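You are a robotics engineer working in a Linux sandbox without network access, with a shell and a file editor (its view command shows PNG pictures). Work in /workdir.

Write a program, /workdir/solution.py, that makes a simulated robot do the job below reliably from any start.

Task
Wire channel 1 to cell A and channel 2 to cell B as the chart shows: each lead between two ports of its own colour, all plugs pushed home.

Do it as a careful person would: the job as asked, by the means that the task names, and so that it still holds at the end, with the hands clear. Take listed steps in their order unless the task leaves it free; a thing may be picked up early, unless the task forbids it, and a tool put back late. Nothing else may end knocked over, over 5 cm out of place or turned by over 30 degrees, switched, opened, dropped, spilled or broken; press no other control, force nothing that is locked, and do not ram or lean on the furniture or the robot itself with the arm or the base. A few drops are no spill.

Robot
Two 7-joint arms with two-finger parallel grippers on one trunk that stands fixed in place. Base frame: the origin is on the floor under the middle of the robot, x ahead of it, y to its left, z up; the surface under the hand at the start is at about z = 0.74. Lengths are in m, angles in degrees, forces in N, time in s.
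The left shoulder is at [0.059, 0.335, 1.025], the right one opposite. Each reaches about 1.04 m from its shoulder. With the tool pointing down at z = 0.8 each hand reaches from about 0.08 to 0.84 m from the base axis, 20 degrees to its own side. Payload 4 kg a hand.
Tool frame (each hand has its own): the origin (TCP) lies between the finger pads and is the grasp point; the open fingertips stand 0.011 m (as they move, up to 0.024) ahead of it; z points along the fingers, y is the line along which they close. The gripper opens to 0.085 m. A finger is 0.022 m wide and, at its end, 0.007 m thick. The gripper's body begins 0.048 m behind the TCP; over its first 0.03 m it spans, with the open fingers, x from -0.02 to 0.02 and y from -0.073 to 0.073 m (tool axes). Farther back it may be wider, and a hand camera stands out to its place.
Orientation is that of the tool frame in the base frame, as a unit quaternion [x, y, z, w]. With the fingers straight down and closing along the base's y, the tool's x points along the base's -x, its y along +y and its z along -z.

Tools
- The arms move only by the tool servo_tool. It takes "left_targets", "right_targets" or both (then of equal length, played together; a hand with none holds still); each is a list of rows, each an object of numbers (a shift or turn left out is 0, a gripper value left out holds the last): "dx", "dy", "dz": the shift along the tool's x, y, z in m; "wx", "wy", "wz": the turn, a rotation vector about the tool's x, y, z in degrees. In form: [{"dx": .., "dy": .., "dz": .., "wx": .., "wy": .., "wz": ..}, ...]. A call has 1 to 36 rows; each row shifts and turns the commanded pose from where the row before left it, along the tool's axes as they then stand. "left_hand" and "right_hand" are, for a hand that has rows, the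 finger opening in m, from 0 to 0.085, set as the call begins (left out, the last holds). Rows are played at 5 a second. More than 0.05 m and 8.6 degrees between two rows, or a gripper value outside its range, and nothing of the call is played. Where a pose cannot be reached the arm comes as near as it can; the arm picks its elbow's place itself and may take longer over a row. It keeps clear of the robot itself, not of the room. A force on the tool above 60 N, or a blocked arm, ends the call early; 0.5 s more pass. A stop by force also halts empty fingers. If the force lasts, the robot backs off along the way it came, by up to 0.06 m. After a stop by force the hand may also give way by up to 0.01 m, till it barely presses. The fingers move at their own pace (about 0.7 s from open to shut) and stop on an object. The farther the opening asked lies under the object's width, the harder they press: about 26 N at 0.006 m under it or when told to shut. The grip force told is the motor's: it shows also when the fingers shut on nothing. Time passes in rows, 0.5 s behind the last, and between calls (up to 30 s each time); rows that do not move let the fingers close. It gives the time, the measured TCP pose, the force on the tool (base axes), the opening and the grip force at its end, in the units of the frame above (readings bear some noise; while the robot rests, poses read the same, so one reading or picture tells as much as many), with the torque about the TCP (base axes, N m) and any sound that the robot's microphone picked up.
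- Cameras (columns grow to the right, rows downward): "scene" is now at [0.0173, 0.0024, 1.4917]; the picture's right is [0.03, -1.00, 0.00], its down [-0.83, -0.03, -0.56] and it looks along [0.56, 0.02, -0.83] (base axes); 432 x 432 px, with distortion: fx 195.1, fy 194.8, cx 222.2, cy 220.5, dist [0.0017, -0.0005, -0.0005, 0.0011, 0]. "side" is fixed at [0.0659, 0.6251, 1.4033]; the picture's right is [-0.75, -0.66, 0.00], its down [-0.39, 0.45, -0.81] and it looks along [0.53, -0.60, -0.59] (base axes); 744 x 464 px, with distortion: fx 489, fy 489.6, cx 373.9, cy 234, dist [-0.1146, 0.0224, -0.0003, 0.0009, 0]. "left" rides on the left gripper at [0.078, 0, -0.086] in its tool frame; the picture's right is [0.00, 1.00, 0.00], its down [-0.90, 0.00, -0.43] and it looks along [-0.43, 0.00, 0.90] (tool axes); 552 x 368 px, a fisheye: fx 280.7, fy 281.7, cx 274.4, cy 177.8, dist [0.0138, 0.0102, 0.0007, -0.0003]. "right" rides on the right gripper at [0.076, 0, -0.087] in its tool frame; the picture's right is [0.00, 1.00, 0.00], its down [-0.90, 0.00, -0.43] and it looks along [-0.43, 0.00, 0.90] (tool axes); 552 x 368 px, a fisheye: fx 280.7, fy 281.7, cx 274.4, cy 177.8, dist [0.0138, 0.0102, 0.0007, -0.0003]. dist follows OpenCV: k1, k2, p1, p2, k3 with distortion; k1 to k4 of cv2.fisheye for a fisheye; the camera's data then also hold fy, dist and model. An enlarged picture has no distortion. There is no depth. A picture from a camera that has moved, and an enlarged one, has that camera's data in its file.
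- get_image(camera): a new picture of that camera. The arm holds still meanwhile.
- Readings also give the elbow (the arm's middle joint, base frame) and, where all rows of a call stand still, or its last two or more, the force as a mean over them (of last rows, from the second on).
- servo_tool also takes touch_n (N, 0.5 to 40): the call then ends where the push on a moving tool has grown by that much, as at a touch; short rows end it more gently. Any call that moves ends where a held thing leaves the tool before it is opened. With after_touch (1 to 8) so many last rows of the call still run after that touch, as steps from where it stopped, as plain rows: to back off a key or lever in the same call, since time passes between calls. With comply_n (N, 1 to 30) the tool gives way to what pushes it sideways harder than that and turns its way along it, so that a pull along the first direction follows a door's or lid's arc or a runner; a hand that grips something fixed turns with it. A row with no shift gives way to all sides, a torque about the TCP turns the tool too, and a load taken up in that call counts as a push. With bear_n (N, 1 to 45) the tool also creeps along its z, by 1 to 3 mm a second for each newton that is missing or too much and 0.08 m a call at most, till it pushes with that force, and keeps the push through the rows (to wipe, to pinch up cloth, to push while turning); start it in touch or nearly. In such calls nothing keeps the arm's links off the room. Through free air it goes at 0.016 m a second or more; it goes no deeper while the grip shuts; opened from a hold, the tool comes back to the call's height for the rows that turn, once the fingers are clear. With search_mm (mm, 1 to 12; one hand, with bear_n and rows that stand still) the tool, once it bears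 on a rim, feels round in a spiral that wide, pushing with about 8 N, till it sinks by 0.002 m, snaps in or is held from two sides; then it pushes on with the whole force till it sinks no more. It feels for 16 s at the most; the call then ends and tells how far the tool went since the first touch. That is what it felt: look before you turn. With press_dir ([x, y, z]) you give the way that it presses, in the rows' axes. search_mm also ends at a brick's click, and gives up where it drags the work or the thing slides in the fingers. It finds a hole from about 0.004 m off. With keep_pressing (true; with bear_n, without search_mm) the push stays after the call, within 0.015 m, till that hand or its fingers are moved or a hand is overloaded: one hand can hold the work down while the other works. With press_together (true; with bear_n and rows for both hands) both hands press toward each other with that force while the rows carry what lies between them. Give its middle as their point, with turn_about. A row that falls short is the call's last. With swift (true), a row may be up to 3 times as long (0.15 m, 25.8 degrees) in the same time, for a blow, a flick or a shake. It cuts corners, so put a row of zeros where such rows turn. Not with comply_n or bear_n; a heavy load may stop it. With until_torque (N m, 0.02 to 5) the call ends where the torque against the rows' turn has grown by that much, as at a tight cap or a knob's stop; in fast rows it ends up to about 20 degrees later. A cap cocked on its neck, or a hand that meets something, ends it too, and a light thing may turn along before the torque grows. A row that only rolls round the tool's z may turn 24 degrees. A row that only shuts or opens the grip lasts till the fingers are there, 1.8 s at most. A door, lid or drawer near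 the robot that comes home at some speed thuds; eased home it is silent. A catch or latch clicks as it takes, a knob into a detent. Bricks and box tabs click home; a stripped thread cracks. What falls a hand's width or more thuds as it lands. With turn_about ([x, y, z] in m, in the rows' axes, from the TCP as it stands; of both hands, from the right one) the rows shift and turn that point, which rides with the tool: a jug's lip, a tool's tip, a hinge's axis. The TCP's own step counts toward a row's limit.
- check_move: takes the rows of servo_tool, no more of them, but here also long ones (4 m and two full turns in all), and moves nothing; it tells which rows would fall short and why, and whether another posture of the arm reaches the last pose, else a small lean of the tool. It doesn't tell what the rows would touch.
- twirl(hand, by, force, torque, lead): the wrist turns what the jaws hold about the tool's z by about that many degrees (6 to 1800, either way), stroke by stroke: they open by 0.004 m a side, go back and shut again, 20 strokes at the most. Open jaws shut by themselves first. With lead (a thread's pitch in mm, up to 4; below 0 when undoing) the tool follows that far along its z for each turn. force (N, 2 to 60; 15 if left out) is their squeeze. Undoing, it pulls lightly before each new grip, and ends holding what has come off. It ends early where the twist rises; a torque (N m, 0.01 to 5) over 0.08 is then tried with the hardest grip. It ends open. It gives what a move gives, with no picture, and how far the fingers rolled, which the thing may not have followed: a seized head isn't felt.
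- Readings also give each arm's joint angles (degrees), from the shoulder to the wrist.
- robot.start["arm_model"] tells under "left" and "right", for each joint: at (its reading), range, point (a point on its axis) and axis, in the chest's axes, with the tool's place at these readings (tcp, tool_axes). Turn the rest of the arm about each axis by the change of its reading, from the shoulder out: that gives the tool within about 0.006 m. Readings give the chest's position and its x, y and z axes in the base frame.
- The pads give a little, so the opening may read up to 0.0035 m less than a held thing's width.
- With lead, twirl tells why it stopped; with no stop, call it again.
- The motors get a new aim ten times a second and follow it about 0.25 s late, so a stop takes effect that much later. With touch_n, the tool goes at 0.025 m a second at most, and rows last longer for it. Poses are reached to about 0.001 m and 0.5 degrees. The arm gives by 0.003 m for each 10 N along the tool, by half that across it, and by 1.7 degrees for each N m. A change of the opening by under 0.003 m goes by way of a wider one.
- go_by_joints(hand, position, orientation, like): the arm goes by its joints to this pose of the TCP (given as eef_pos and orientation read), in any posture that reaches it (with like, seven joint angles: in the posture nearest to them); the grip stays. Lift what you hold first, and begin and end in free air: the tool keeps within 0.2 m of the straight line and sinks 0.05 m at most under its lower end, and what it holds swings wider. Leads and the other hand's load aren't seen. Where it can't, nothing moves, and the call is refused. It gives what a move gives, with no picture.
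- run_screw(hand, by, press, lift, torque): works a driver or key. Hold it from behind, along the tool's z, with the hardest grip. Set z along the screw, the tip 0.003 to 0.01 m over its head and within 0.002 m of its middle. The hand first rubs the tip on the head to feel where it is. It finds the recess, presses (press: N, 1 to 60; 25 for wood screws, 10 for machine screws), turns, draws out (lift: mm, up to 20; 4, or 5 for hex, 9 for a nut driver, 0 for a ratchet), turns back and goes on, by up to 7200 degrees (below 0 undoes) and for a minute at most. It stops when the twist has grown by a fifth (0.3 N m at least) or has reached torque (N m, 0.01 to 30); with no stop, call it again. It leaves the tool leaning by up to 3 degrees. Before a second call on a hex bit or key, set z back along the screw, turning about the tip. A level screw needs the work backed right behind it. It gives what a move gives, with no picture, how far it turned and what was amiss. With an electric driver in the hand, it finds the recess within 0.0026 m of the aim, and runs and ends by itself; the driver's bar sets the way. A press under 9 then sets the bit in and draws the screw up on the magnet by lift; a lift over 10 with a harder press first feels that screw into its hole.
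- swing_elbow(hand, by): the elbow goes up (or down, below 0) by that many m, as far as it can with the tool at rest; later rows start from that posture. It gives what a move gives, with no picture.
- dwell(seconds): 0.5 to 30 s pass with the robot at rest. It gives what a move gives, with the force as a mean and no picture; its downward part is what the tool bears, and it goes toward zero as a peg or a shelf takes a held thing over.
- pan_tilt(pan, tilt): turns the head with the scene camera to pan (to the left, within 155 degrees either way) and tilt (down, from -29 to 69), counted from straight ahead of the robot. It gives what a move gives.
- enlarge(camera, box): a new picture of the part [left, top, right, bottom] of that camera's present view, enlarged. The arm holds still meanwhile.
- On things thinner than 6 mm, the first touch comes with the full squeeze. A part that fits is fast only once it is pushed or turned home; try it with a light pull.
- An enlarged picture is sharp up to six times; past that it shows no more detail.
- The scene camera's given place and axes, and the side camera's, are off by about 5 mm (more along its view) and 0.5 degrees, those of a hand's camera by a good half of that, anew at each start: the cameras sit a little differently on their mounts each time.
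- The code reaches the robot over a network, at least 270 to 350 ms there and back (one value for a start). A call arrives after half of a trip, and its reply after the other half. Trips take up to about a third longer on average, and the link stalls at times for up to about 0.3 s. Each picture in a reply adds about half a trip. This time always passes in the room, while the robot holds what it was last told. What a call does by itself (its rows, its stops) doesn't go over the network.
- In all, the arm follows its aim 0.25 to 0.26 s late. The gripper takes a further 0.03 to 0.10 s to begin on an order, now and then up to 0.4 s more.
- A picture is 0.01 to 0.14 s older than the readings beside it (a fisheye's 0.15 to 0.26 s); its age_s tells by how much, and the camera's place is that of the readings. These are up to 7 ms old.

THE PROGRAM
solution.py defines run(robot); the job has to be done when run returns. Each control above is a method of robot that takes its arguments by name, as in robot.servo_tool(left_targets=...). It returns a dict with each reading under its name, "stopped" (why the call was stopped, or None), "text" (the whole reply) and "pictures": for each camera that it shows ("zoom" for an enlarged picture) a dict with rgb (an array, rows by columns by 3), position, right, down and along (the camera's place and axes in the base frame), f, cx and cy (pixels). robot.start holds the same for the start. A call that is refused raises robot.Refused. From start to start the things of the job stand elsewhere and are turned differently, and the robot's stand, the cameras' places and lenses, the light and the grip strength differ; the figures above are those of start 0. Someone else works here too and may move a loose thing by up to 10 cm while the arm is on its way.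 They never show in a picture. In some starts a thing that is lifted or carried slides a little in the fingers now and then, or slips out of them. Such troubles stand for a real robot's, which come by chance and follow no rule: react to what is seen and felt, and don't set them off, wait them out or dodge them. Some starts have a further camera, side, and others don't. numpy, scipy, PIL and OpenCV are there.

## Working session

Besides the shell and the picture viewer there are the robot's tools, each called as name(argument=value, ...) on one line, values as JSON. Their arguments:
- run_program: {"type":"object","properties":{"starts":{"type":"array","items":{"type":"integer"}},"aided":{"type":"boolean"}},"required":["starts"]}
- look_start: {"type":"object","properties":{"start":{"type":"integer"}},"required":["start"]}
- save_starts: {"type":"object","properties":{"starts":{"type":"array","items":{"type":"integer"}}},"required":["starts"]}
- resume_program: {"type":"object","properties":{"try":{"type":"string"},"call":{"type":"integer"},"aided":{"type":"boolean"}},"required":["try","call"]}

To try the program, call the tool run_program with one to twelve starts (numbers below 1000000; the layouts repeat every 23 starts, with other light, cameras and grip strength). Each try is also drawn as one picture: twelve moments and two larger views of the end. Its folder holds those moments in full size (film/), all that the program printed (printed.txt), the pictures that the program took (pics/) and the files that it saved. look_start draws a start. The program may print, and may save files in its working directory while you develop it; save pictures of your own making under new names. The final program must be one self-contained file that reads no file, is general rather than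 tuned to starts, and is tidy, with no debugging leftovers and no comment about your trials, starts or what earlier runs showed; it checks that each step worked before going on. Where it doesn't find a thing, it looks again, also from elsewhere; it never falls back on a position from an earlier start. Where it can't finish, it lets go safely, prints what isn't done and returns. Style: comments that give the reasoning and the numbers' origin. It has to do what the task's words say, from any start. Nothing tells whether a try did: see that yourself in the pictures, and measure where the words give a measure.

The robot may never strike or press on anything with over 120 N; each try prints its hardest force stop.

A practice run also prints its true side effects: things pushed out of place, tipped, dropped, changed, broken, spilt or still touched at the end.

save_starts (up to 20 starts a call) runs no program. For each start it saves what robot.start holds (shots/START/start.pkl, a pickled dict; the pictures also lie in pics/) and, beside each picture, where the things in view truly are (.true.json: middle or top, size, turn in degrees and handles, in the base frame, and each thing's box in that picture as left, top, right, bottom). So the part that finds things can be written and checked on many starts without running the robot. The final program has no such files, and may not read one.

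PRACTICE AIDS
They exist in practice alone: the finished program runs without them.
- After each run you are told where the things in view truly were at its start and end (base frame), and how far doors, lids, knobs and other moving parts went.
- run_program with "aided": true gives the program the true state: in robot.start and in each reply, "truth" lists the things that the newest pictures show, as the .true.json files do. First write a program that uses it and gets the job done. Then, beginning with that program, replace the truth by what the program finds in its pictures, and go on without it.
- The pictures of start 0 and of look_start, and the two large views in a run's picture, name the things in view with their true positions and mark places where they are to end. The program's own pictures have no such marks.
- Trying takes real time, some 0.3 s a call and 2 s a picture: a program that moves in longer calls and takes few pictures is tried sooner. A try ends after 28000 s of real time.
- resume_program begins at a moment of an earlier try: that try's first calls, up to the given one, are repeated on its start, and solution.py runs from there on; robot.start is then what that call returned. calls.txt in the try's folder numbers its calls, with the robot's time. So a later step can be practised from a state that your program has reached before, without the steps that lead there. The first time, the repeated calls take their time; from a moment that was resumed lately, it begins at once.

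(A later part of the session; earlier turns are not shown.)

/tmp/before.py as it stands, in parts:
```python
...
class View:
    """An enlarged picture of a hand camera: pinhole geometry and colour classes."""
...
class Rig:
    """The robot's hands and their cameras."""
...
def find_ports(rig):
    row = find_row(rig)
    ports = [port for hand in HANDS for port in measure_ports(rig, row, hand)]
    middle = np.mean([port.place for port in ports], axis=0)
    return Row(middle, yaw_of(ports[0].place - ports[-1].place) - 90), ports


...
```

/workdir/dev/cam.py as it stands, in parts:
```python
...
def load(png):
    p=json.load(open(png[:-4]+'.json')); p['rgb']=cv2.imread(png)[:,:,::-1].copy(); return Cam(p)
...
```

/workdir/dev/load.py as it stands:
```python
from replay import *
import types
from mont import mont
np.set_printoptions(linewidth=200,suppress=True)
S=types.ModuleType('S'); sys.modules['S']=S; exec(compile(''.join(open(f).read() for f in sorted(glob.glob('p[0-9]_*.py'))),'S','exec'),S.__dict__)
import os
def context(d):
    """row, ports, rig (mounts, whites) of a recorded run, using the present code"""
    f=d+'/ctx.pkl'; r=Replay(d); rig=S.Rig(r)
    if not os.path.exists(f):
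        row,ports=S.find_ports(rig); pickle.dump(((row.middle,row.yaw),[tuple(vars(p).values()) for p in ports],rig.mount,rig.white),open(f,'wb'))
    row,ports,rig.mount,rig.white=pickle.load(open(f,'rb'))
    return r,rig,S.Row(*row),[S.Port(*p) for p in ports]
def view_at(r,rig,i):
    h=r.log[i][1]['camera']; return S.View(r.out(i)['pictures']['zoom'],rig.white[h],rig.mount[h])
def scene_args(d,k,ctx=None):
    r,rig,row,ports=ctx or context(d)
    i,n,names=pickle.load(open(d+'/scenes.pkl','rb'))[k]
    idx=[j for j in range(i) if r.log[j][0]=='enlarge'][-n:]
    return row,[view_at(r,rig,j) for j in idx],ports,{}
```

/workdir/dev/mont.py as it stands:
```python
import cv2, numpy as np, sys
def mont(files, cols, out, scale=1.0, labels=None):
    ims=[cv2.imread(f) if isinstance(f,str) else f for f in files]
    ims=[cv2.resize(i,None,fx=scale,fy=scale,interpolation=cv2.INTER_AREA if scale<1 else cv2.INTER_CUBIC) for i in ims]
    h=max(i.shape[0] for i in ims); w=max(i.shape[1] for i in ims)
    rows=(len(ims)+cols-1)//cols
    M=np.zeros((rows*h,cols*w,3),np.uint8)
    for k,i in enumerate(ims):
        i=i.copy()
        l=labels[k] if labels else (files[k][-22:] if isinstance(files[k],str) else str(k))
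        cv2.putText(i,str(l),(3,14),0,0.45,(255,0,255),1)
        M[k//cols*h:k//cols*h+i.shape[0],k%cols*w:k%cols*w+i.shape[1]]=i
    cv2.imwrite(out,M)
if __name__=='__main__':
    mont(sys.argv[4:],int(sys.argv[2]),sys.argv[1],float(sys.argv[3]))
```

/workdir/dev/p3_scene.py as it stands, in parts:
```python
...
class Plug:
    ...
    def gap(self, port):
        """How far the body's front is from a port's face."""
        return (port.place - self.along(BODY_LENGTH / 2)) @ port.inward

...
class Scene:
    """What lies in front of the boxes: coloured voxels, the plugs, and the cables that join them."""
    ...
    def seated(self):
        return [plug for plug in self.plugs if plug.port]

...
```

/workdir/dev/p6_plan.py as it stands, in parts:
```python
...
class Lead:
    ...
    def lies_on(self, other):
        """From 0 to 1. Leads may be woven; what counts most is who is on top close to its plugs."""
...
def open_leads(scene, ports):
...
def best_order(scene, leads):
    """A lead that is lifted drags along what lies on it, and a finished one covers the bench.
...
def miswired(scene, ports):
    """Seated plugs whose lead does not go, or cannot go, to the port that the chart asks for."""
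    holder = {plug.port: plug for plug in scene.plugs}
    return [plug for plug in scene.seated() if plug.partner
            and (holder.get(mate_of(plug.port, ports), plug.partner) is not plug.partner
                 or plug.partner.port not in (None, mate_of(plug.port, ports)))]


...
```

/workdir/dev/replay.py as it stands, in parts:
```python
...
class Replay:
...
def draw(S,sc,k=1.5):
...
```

View /workdir/dev/m.png

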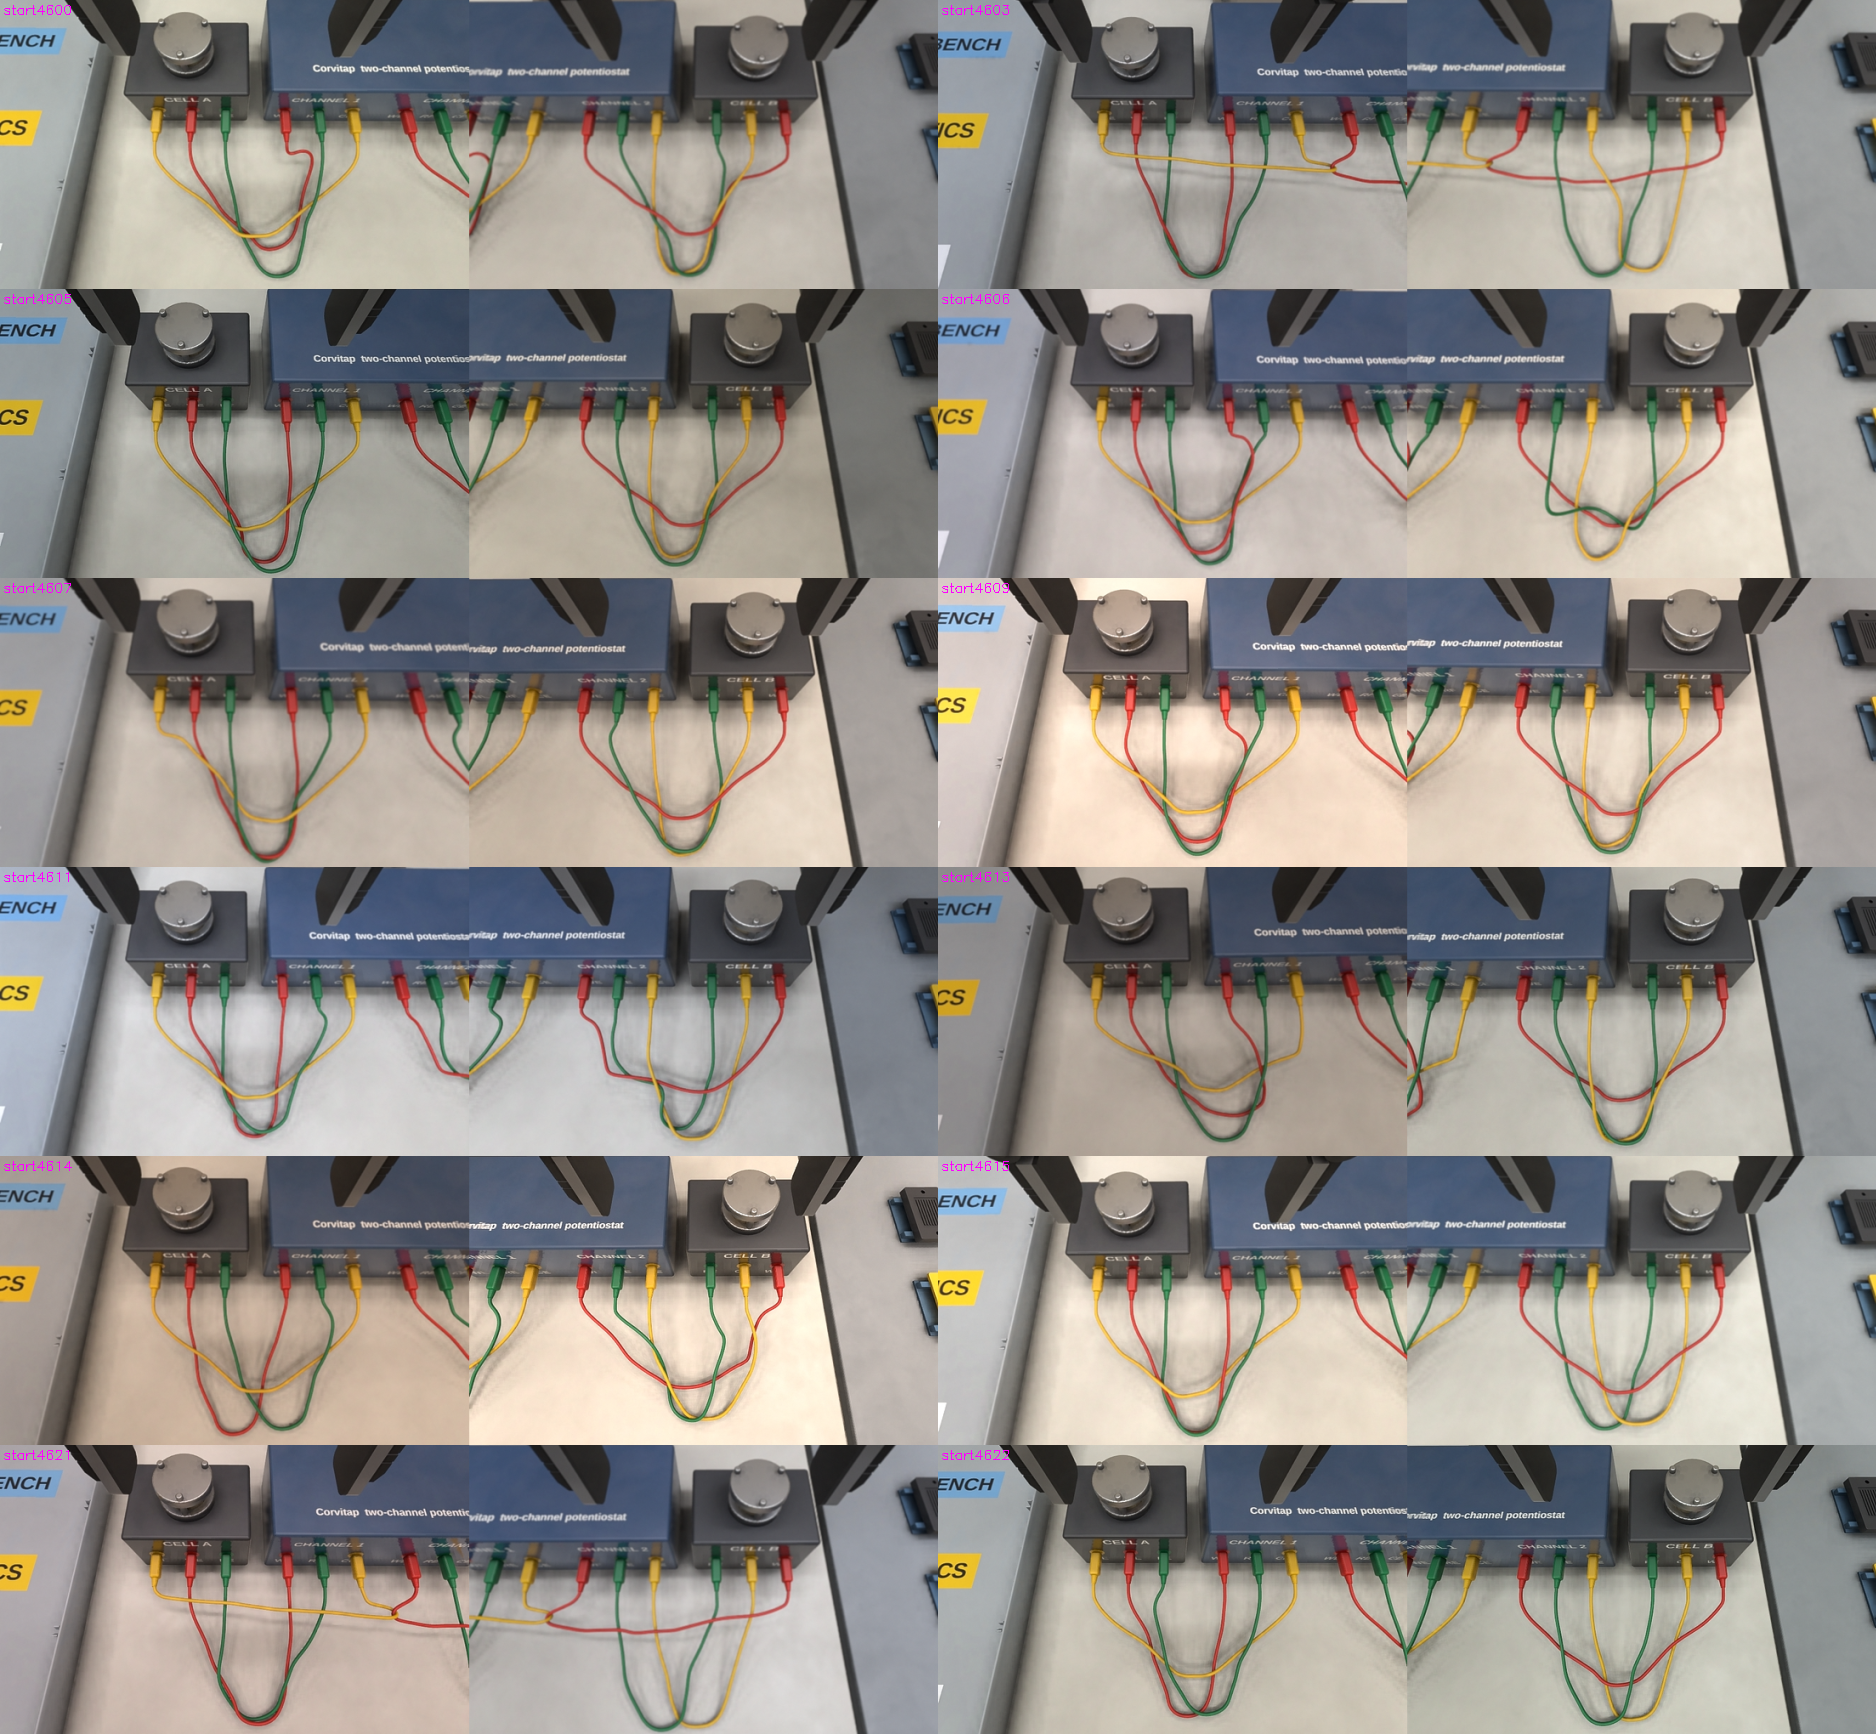

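```bash
cd /workdir/dev && export OMP_NUM_THREADS=1 OPENBLAS_NUM_THREADS=1 && cat > picrun.py <<'E'
"""context of a run of the final file, from its saved pictures"""
from load import *
import json
class Pics:
    Refused=RuntimeError
    def __init__(s,d):
        s.files=sorted(glob.glob(d+'/pics/*_zoom.png'),key=lambda f:int(f.split('/')[-1].split('_')[0])); s.i=0
        s.start={h+k:v for h in ('left','right') for k,v in (('_eef_pos',[.5,0,1.]),('_orientation',[0,1.,0,0]))}; s.start['stopped']=None
    def pic(s,i):
        p=json.load(open(s.files[i][:-3]+'json')); p['rgb']=cv2.imread(s.files[i])[...,::-1].copy(); return p
    def servo_tool(s,**k): return s.start
    def enlarge(s,**k):
        s.i+=1; return {'pictures':{'zoom':s.pic(s.i-1)}}
def picctx(d):
    r=Pics(d); rig=S.Rig(r); row,ports=S.find_ports(rig)
    wide=[i for i in range(r.i,len(r.files)) if json.load(open(r.files[i][:-3]+'json'))['f']<500]
    surveys=[wide[k:k+6] for k in range(0,len(wide),6)]
    def views(k): return [S.View(r.pic(i),rig.white[h],rig.mount[h]) for i,h in zip(surveys[k],S.HANDS*3)]
    return row,ports,views,len(surveys)
if __name__=='__main__':
    for d in sys.argv[1:]:
        row,ports,views,n=picctx(d)
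        sc=S.Scene(row,views(-1),ports,{})
        g={p.port:p.gap(p.port)*1000 for p in sc.seated()}
        print(d[-9:],n,'surveys, seated',len(g),'left yellow',[round(float(g.get(p,99)),1) for p in ports if p.hand=='left' and p.colour=='yellow'],'others %.1f..%.1f'%(min(g.values()),max(g.values())),'miswired',len(S.miswired(sc,ports)),flush=True)
E
(timeout 500 python3 picrun.py ../runs/015_start460* > a.txt 2>&1 &); timeout 500 python3 picrun.py ../runs/015_start46[12]* > b.txt 2>&1; sleep 8; cat a.txt b.txt
cat > t27.py <<'E'
from picrun import *
ims=[];lab=[]
for d in sys.argv[1:]:
    row,ports,views,n=picctx(d)
    for k in range(n):
        sc=S.Scene(row,views(k),ports,{})
        ims.append(draw(S,sc,1.0)[:270,130:-130]); lab.append('%s:%d'%(d[-4:],k))
        L=S.open_leads(sc,ports); nm=lambda l:l.ports[0].colour[0]+l.ports[0].hand[0]
        print(lab[-1],[nm(l) for l in S.best_order(sc,L)],[(nm(a),nm(b),round(float(a.lies_on(b)),1)) for a in L for b in L if a is not b and a.lies_on(b)>0],flush=True)
mont(ims,4,'m.png',1,lab)
E
timeout 400 python3 t27.py ../runs/015_start4603 ../runs/015_start4621
```

```text
start4600 16 surveys, seated 12 left yellow [0.2, 1.3] others -0.4..1.3 miswired 0
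start4603 15 surveys, seated 12 left yellow [0.6, 1.6] others -0.4..1.6 miswired 0
start4605 14 surveys, seated 12 left yellow [0.4, 1.0] others -0.0..1.5 miswired 0
start4606 20 surveys, seated 12 left yellow [0.3, 0.8] others -0.8..0.8 miswired 0
start4607 15 surveys, seated 12 left yellow [0.2, 1.0] others -0.4..1.0 miswired 0
start4609 15 surveys, seated 12 left yellow [1.2, 1.9] others -0.4..1.9 miswired 0
start4611 21 surveys, seated 12 left yellow [-0.1, 1.2] others -0.4..1.2 miswired 0
start4613 21 surveys, seated 12 left yellow [0.3, 0.7] others -0.4..0.9 miswired 0
start4614 18 surveys, seated 12 left yellow [0.1, 0.6] others 0.0..1.1 miswired 0
start4615 19 surveys, seated 12 left yellow [0.3, 1.7] others -0.2..1.7 miswired 0
start4621 15 surveys, seated 12 left yellow [0.7, 1.5] others -0.8..1.5 miswired 0
start4622 15 surveys, seated 12 left yellow [0.3, 1.3] others -0.3..1.3 miswired 0
4603:0 ['gl', 'rl', 'yr', 'gr', 'rr', 'yl'] [('rr', 'yl', 1.0), ('yl', 'rr', 0.6)]
4603:1 ['gl', 'rl', 'yr', 'gr', 'rr', 'yl'] [('rr', 'yl', 1.0), ('gl', 'rl', 0.6), ('yl', 'rr', 0.6)]
4603:2 ['rl', 'yr', 'gr', 'rr', 'yl'] [('rr', 'yl', 1.0), ('yl', 'rr', 0.6)]
4603:3 ['rl', 'yr', 'gr', 'rr', 'yl'] [('rr', 'yl', 1.0), ('yl', 'rr', 0.6)]
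4603:4 ['yr', 'gr', 'rr', 'yl'] [('rr', 'yl', 1.0), ('yl', 'rr', 0.6)]
4603:5 ['yr', 'gr', 'rr', 'yl'] [('rr', 'yl', 1.0), ('yr', 'rr', 0.7), ('yl', 'rr', 0.6)]
4603:6 ['gr', 'rr', 'yl'] [('rr', 'yl', 1.0), ('yl', 'rr', 0.6)]
4603:7 ['gr', 'rr', 'yl'] [('rr', 'yl', 1.0), ('yl', 'rr', 0.3)]
4603:8 ['gr', 'rr', 'yl'] [('rr', 'yl', 1.0), ('gr', 'rr', 0.4), ('yl', 'rr', 0.4)]
4603:9 ['gr', 'rr', 'yl'] [('rr', 'yl', 1.0), ('gr', 'rr', 0.4), ('yl', 'rr', 0.4)]
4603:10 ['rr', 'yl'] [('rr', 'yl', 1.0), ('yl', 'rr', 0.4)]
4603:11 ['rr', 'yl'] [('rr', 'yl', 0.7), ('yl', 'rr', 0.7)]
4603:12 [] []
4603:13 ['yl'] []
4603:14 [] []
4621:0 ['rl', 'gr', 'yr', 'rr', 'yl', 'gl'] [('rr', 'yl', 1.0), ('gr', 'yr', 0.7), ('yl', 'rr', 0.6)]
4621:1 ['rl', 'gr', 'yr', 'rr', 'yl', 'gl'] [('rr', 'yl', 1.0), ('gr', 'yr', 1.0), ('yl', 'rr', 0.6)]
4621:2 ['rl', 'gr', 'yr', 'rr', 'yl', 'gl'] [('rr', 'yl', 1.0), ('gr', 'yr', 1.0), ('yl', 'rr', 0.6)]
4621:3 ['gr', 'yr', 'rr', 'yl', 'gl'] [('rr', 'yl', 1.0), ('gr', 'yr', 0.7), ('yl', 'rr', 0.6)]
4621:4 ['gr', 'yr', 'rr', 'yl', 'gl'] [('rr', 'yl', 1.0), ('gr', 'yr', 1.0), ('yl', 'rr', 0.6), ('yr', 'gr', 1.0)]
4621:5 ['gr', 'yr', 'rr', 'yl', 'gl'] [('rr', 'yl', 1.0), ('gr', 'rr', 1.0), ('gr', 'yr', 0.7), ('yl', 'rr', 0.6)]
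4621:6 ['yr', 'rr', 'yl', 'gl'] [('rr', 'yl', 1.0), ('yl', 'rr', 0.6)]
4621:7 ['yr', 'rr', 'yl', 'gl'] [('rr', 'yl', 1.0), ('yl', 'rr', 0.6)]
4621:8 ['rr', 'yl', 'gl'] [('rr', 'yl', 1.0), ('yl', 'rr', 0.6)]
4621:9 ['rr', 'gl', 'yl'] [('rr', 'yl', 0.9), ('yl', 'rr', 0.9)]
4621:10 ['gl', 'yl'] []
4621:11 ['gl', 'yl'] []
4621:12 ['yl'] []
4621:13 ['yl'] []
4621:14 [] []
```

View /workdir/dev/m.png

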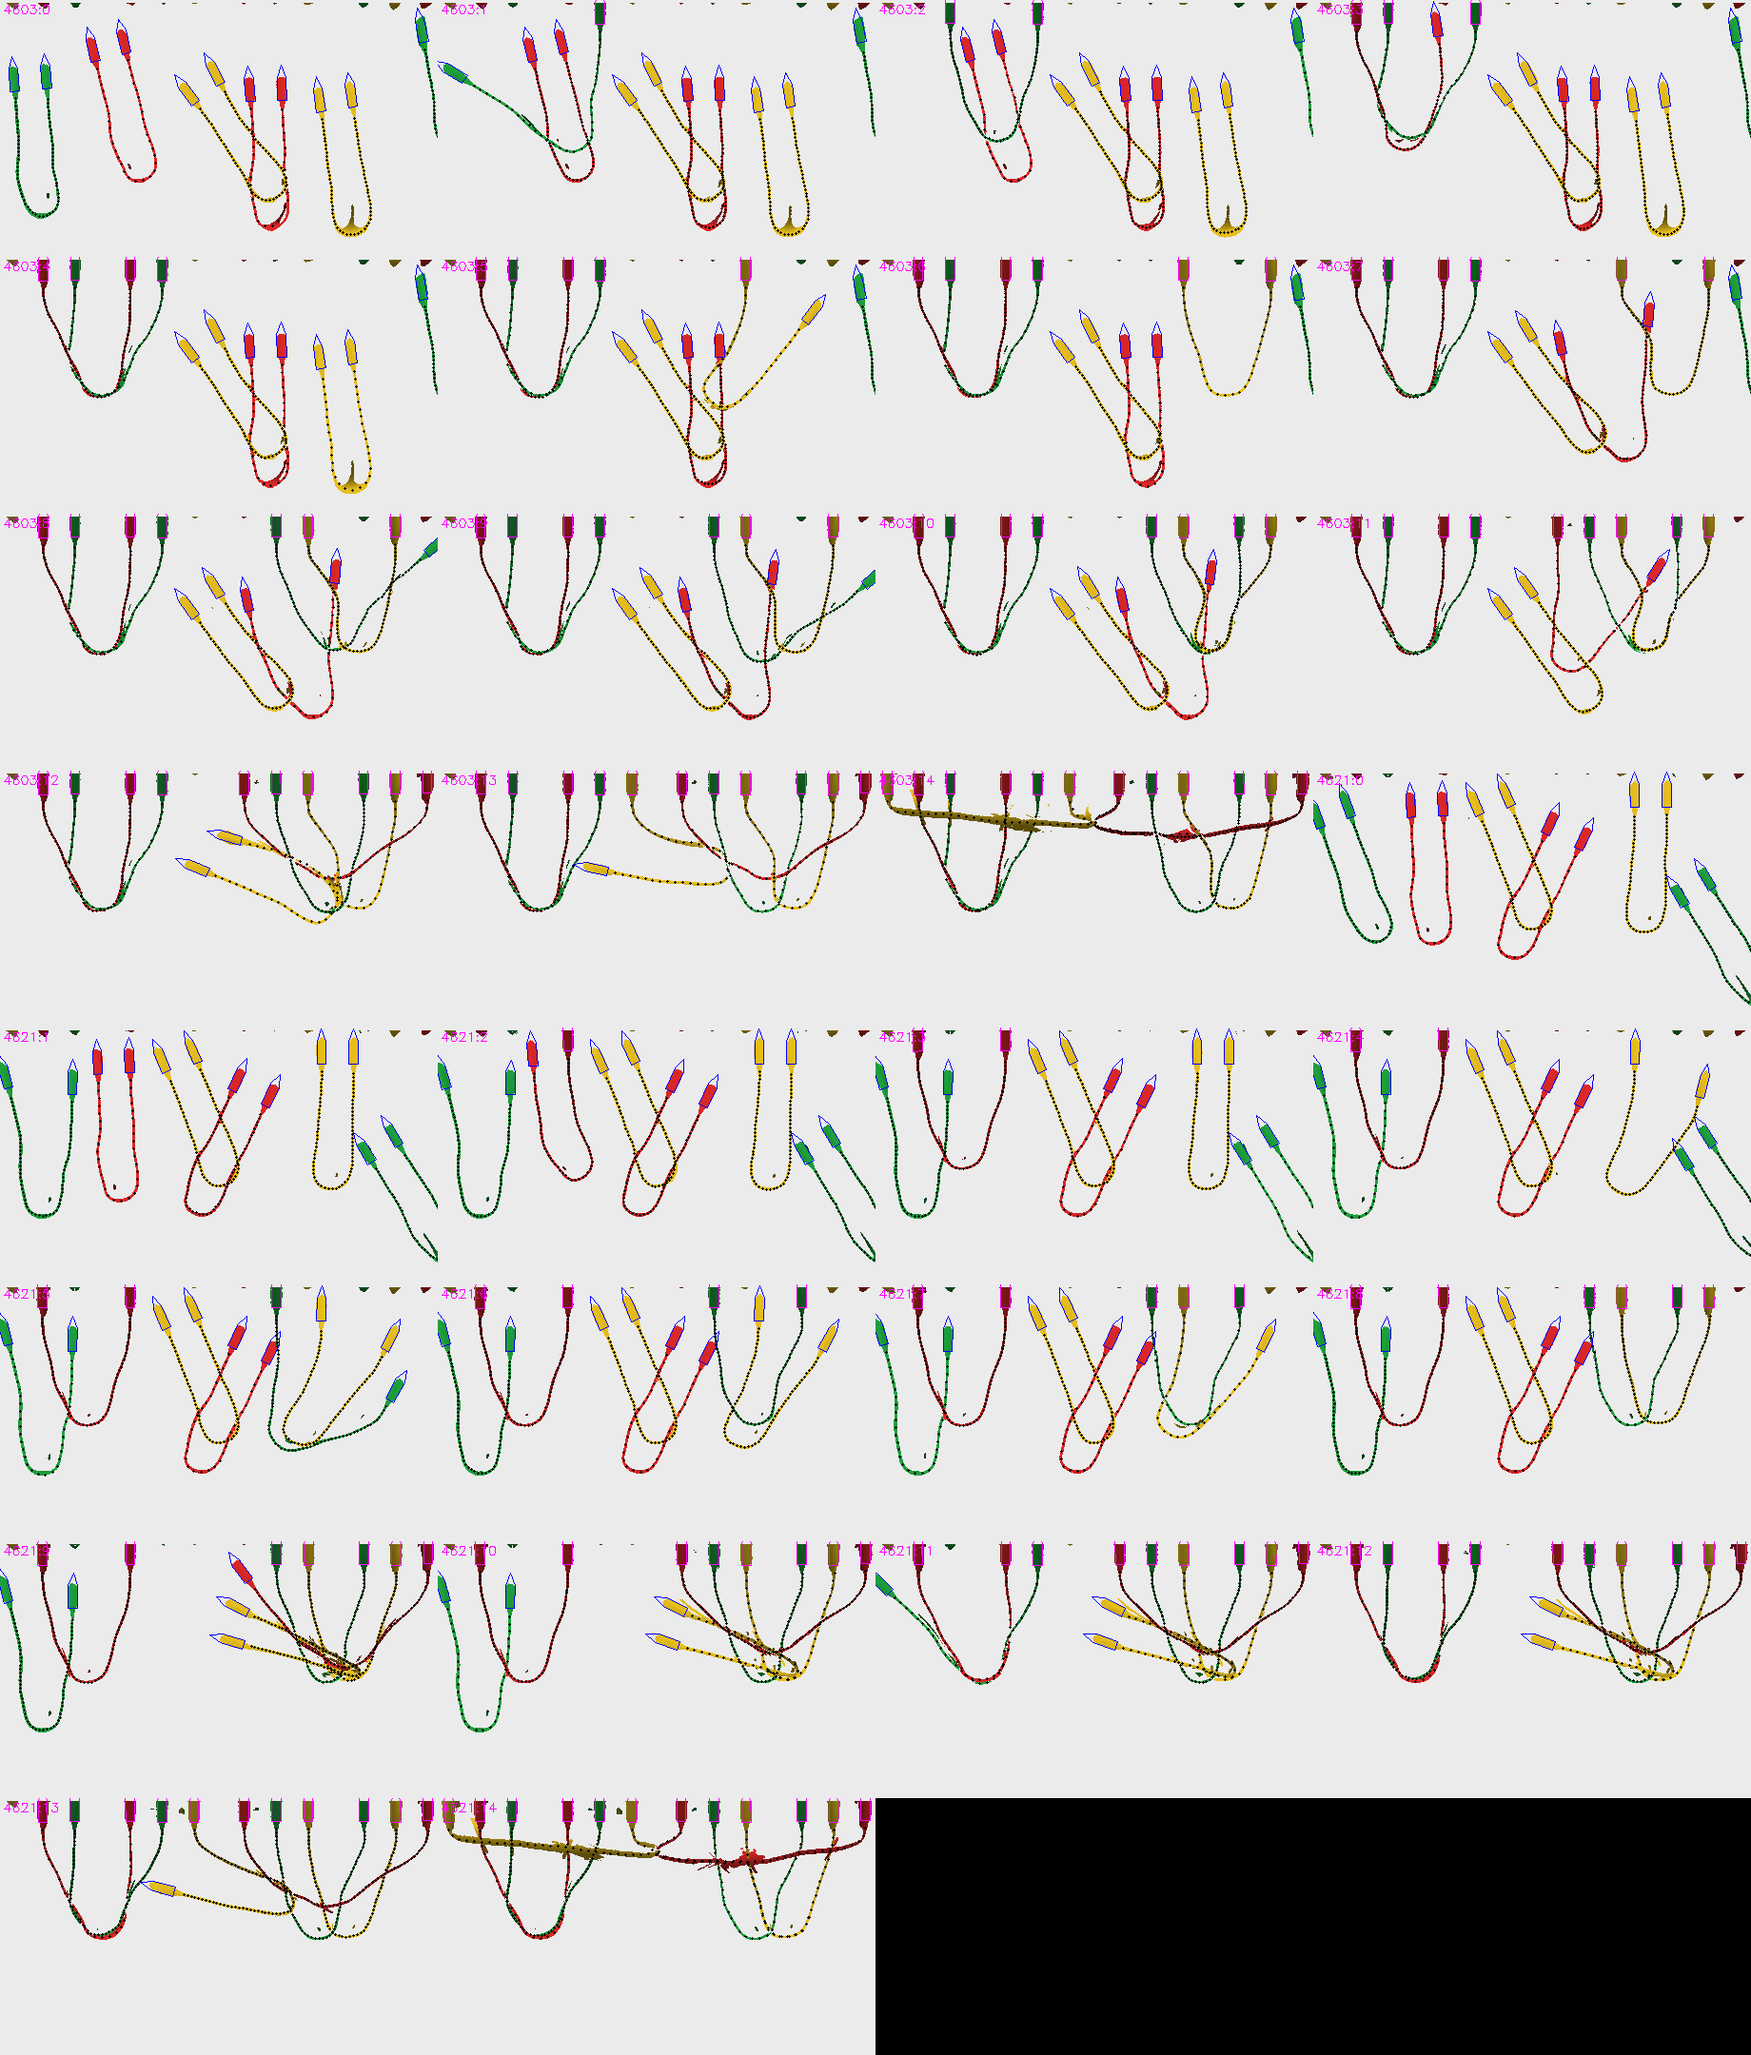

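```bash
cd /workdir/dev && export OMP_NUM_THREADS=1 OPENBLAS_NUM_THREADS=1 && python3 - <<'E'
from load import *
import re
G=[]
for f in sorted(glob.glob('../runs/01[34]_*/notes.txt')):
    l=[l for l in open(f) if l.startswith('gaps')]
    if l: G.append(eval(l[0][5:]))
G=np.array([g for g in G if len(g)==12]); print(len(G)); print('A:YRG ch1:RGY ch2:RGY B:GYR'); print(G.mean(0).round(1)); print(G.std(0).round(1)); print(G.max(0))
for d in sorted(glob.glob('../runs/013_*'))[:6]:
    r=Replay(d); T={}
    for l in r.log[-9:]:
        for t in l[2].get('truth') or []:
            if 'lead' in t['name']: T[(t['name'][0],t['centre'][1]>np.mean([x['centre'][1] for x in l[2]['truth']]) , tuple(t['centre']))]=t
    print(d[-9:],[(k[0],round(k[2][1],2),sorted(c[0] for c in t['corners'])[-2:]) for k,t in T.items()][:7])
E
```

```text
24
A:YRG ch1:RGY ch2:RGY B:GYR
[ 0.2  0.6  0.2  0.2  0.3  1.   0.2  0.2  0.7  0.   1.1 -0.2]
[0.3 0.3 0.3 0.3 0.5 0.5 0.4 0.4 0.3 0.3 0.3 0.3]
[0.8 1.2 0.9 0.8 1.  1.8 0.8 1.  1.3 0.6 1.6 0.3]
start1012 [('r', -0.11, [0.581, 0.582]), ('g', 0.18, [0.582, 0.582]), ('y', -0.12, [0.582, 0.582]), ('r', 0.21, [0.581, 0.582]), ('g', -0.11, [0.582, 0.582]), ('y', 0.2, [0.582, 0.582])]
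start1017 [('r', -0.16, [0.582, 0.582]), ('g', 0.13, [0.582, 0.582]), ('y', -0.16, [0.582, 0.582]), ('r', 0.17, [0.582, 0.582]), ('g', -0.15, [0.582, 0.582]), ('y', 0.15, [0.582, 0.582])]
start1019 [('r', -0.11, [0.682, 0.682]), ('g', 0.19, [0.682, 0.682]), ('y', -0.12, [0.681, 0.682]), ('r', 0.21, [0.682, 0.682]), ('g', -0.1, [0.681, 0.682]), ('y', 0.19, [0.682, 0.682])]
3_start44 [('r', -0.08, [0.614, 0.632]), ('g', 0.19, [0.632, 0.632]), ('y', -0.13, [0.632, 0.632]), ('r', 0.21, [0.632, 0.632]), ('g', -0.09, [0.632, 0.632]), ('y', 0.16, [0.623, 0.632])]
3_start45 [('r', -0.11, [0.632, 0.632]), ('g', 0.18, [0.632, 0.632]), ('y', -0.12, [0.632, 0.632]), ('r', 0.21, [0.632, 0.632]), ('g', -0.09, [0.632, 0.632]), ('y', 0.2, [0.632, 0.632])]
3_start49 [('r', -0.08, [0.564, 0.582]), ('g', 0.19, [0.582, 0.582]), ('y', -0.14, [0.582, 0.582]), ('r', 0.21, [0.582, 0.582]), ('g', -0.09, [0.582, 0.582]), ('y', 0.16, [0.573, 0.582])]
```

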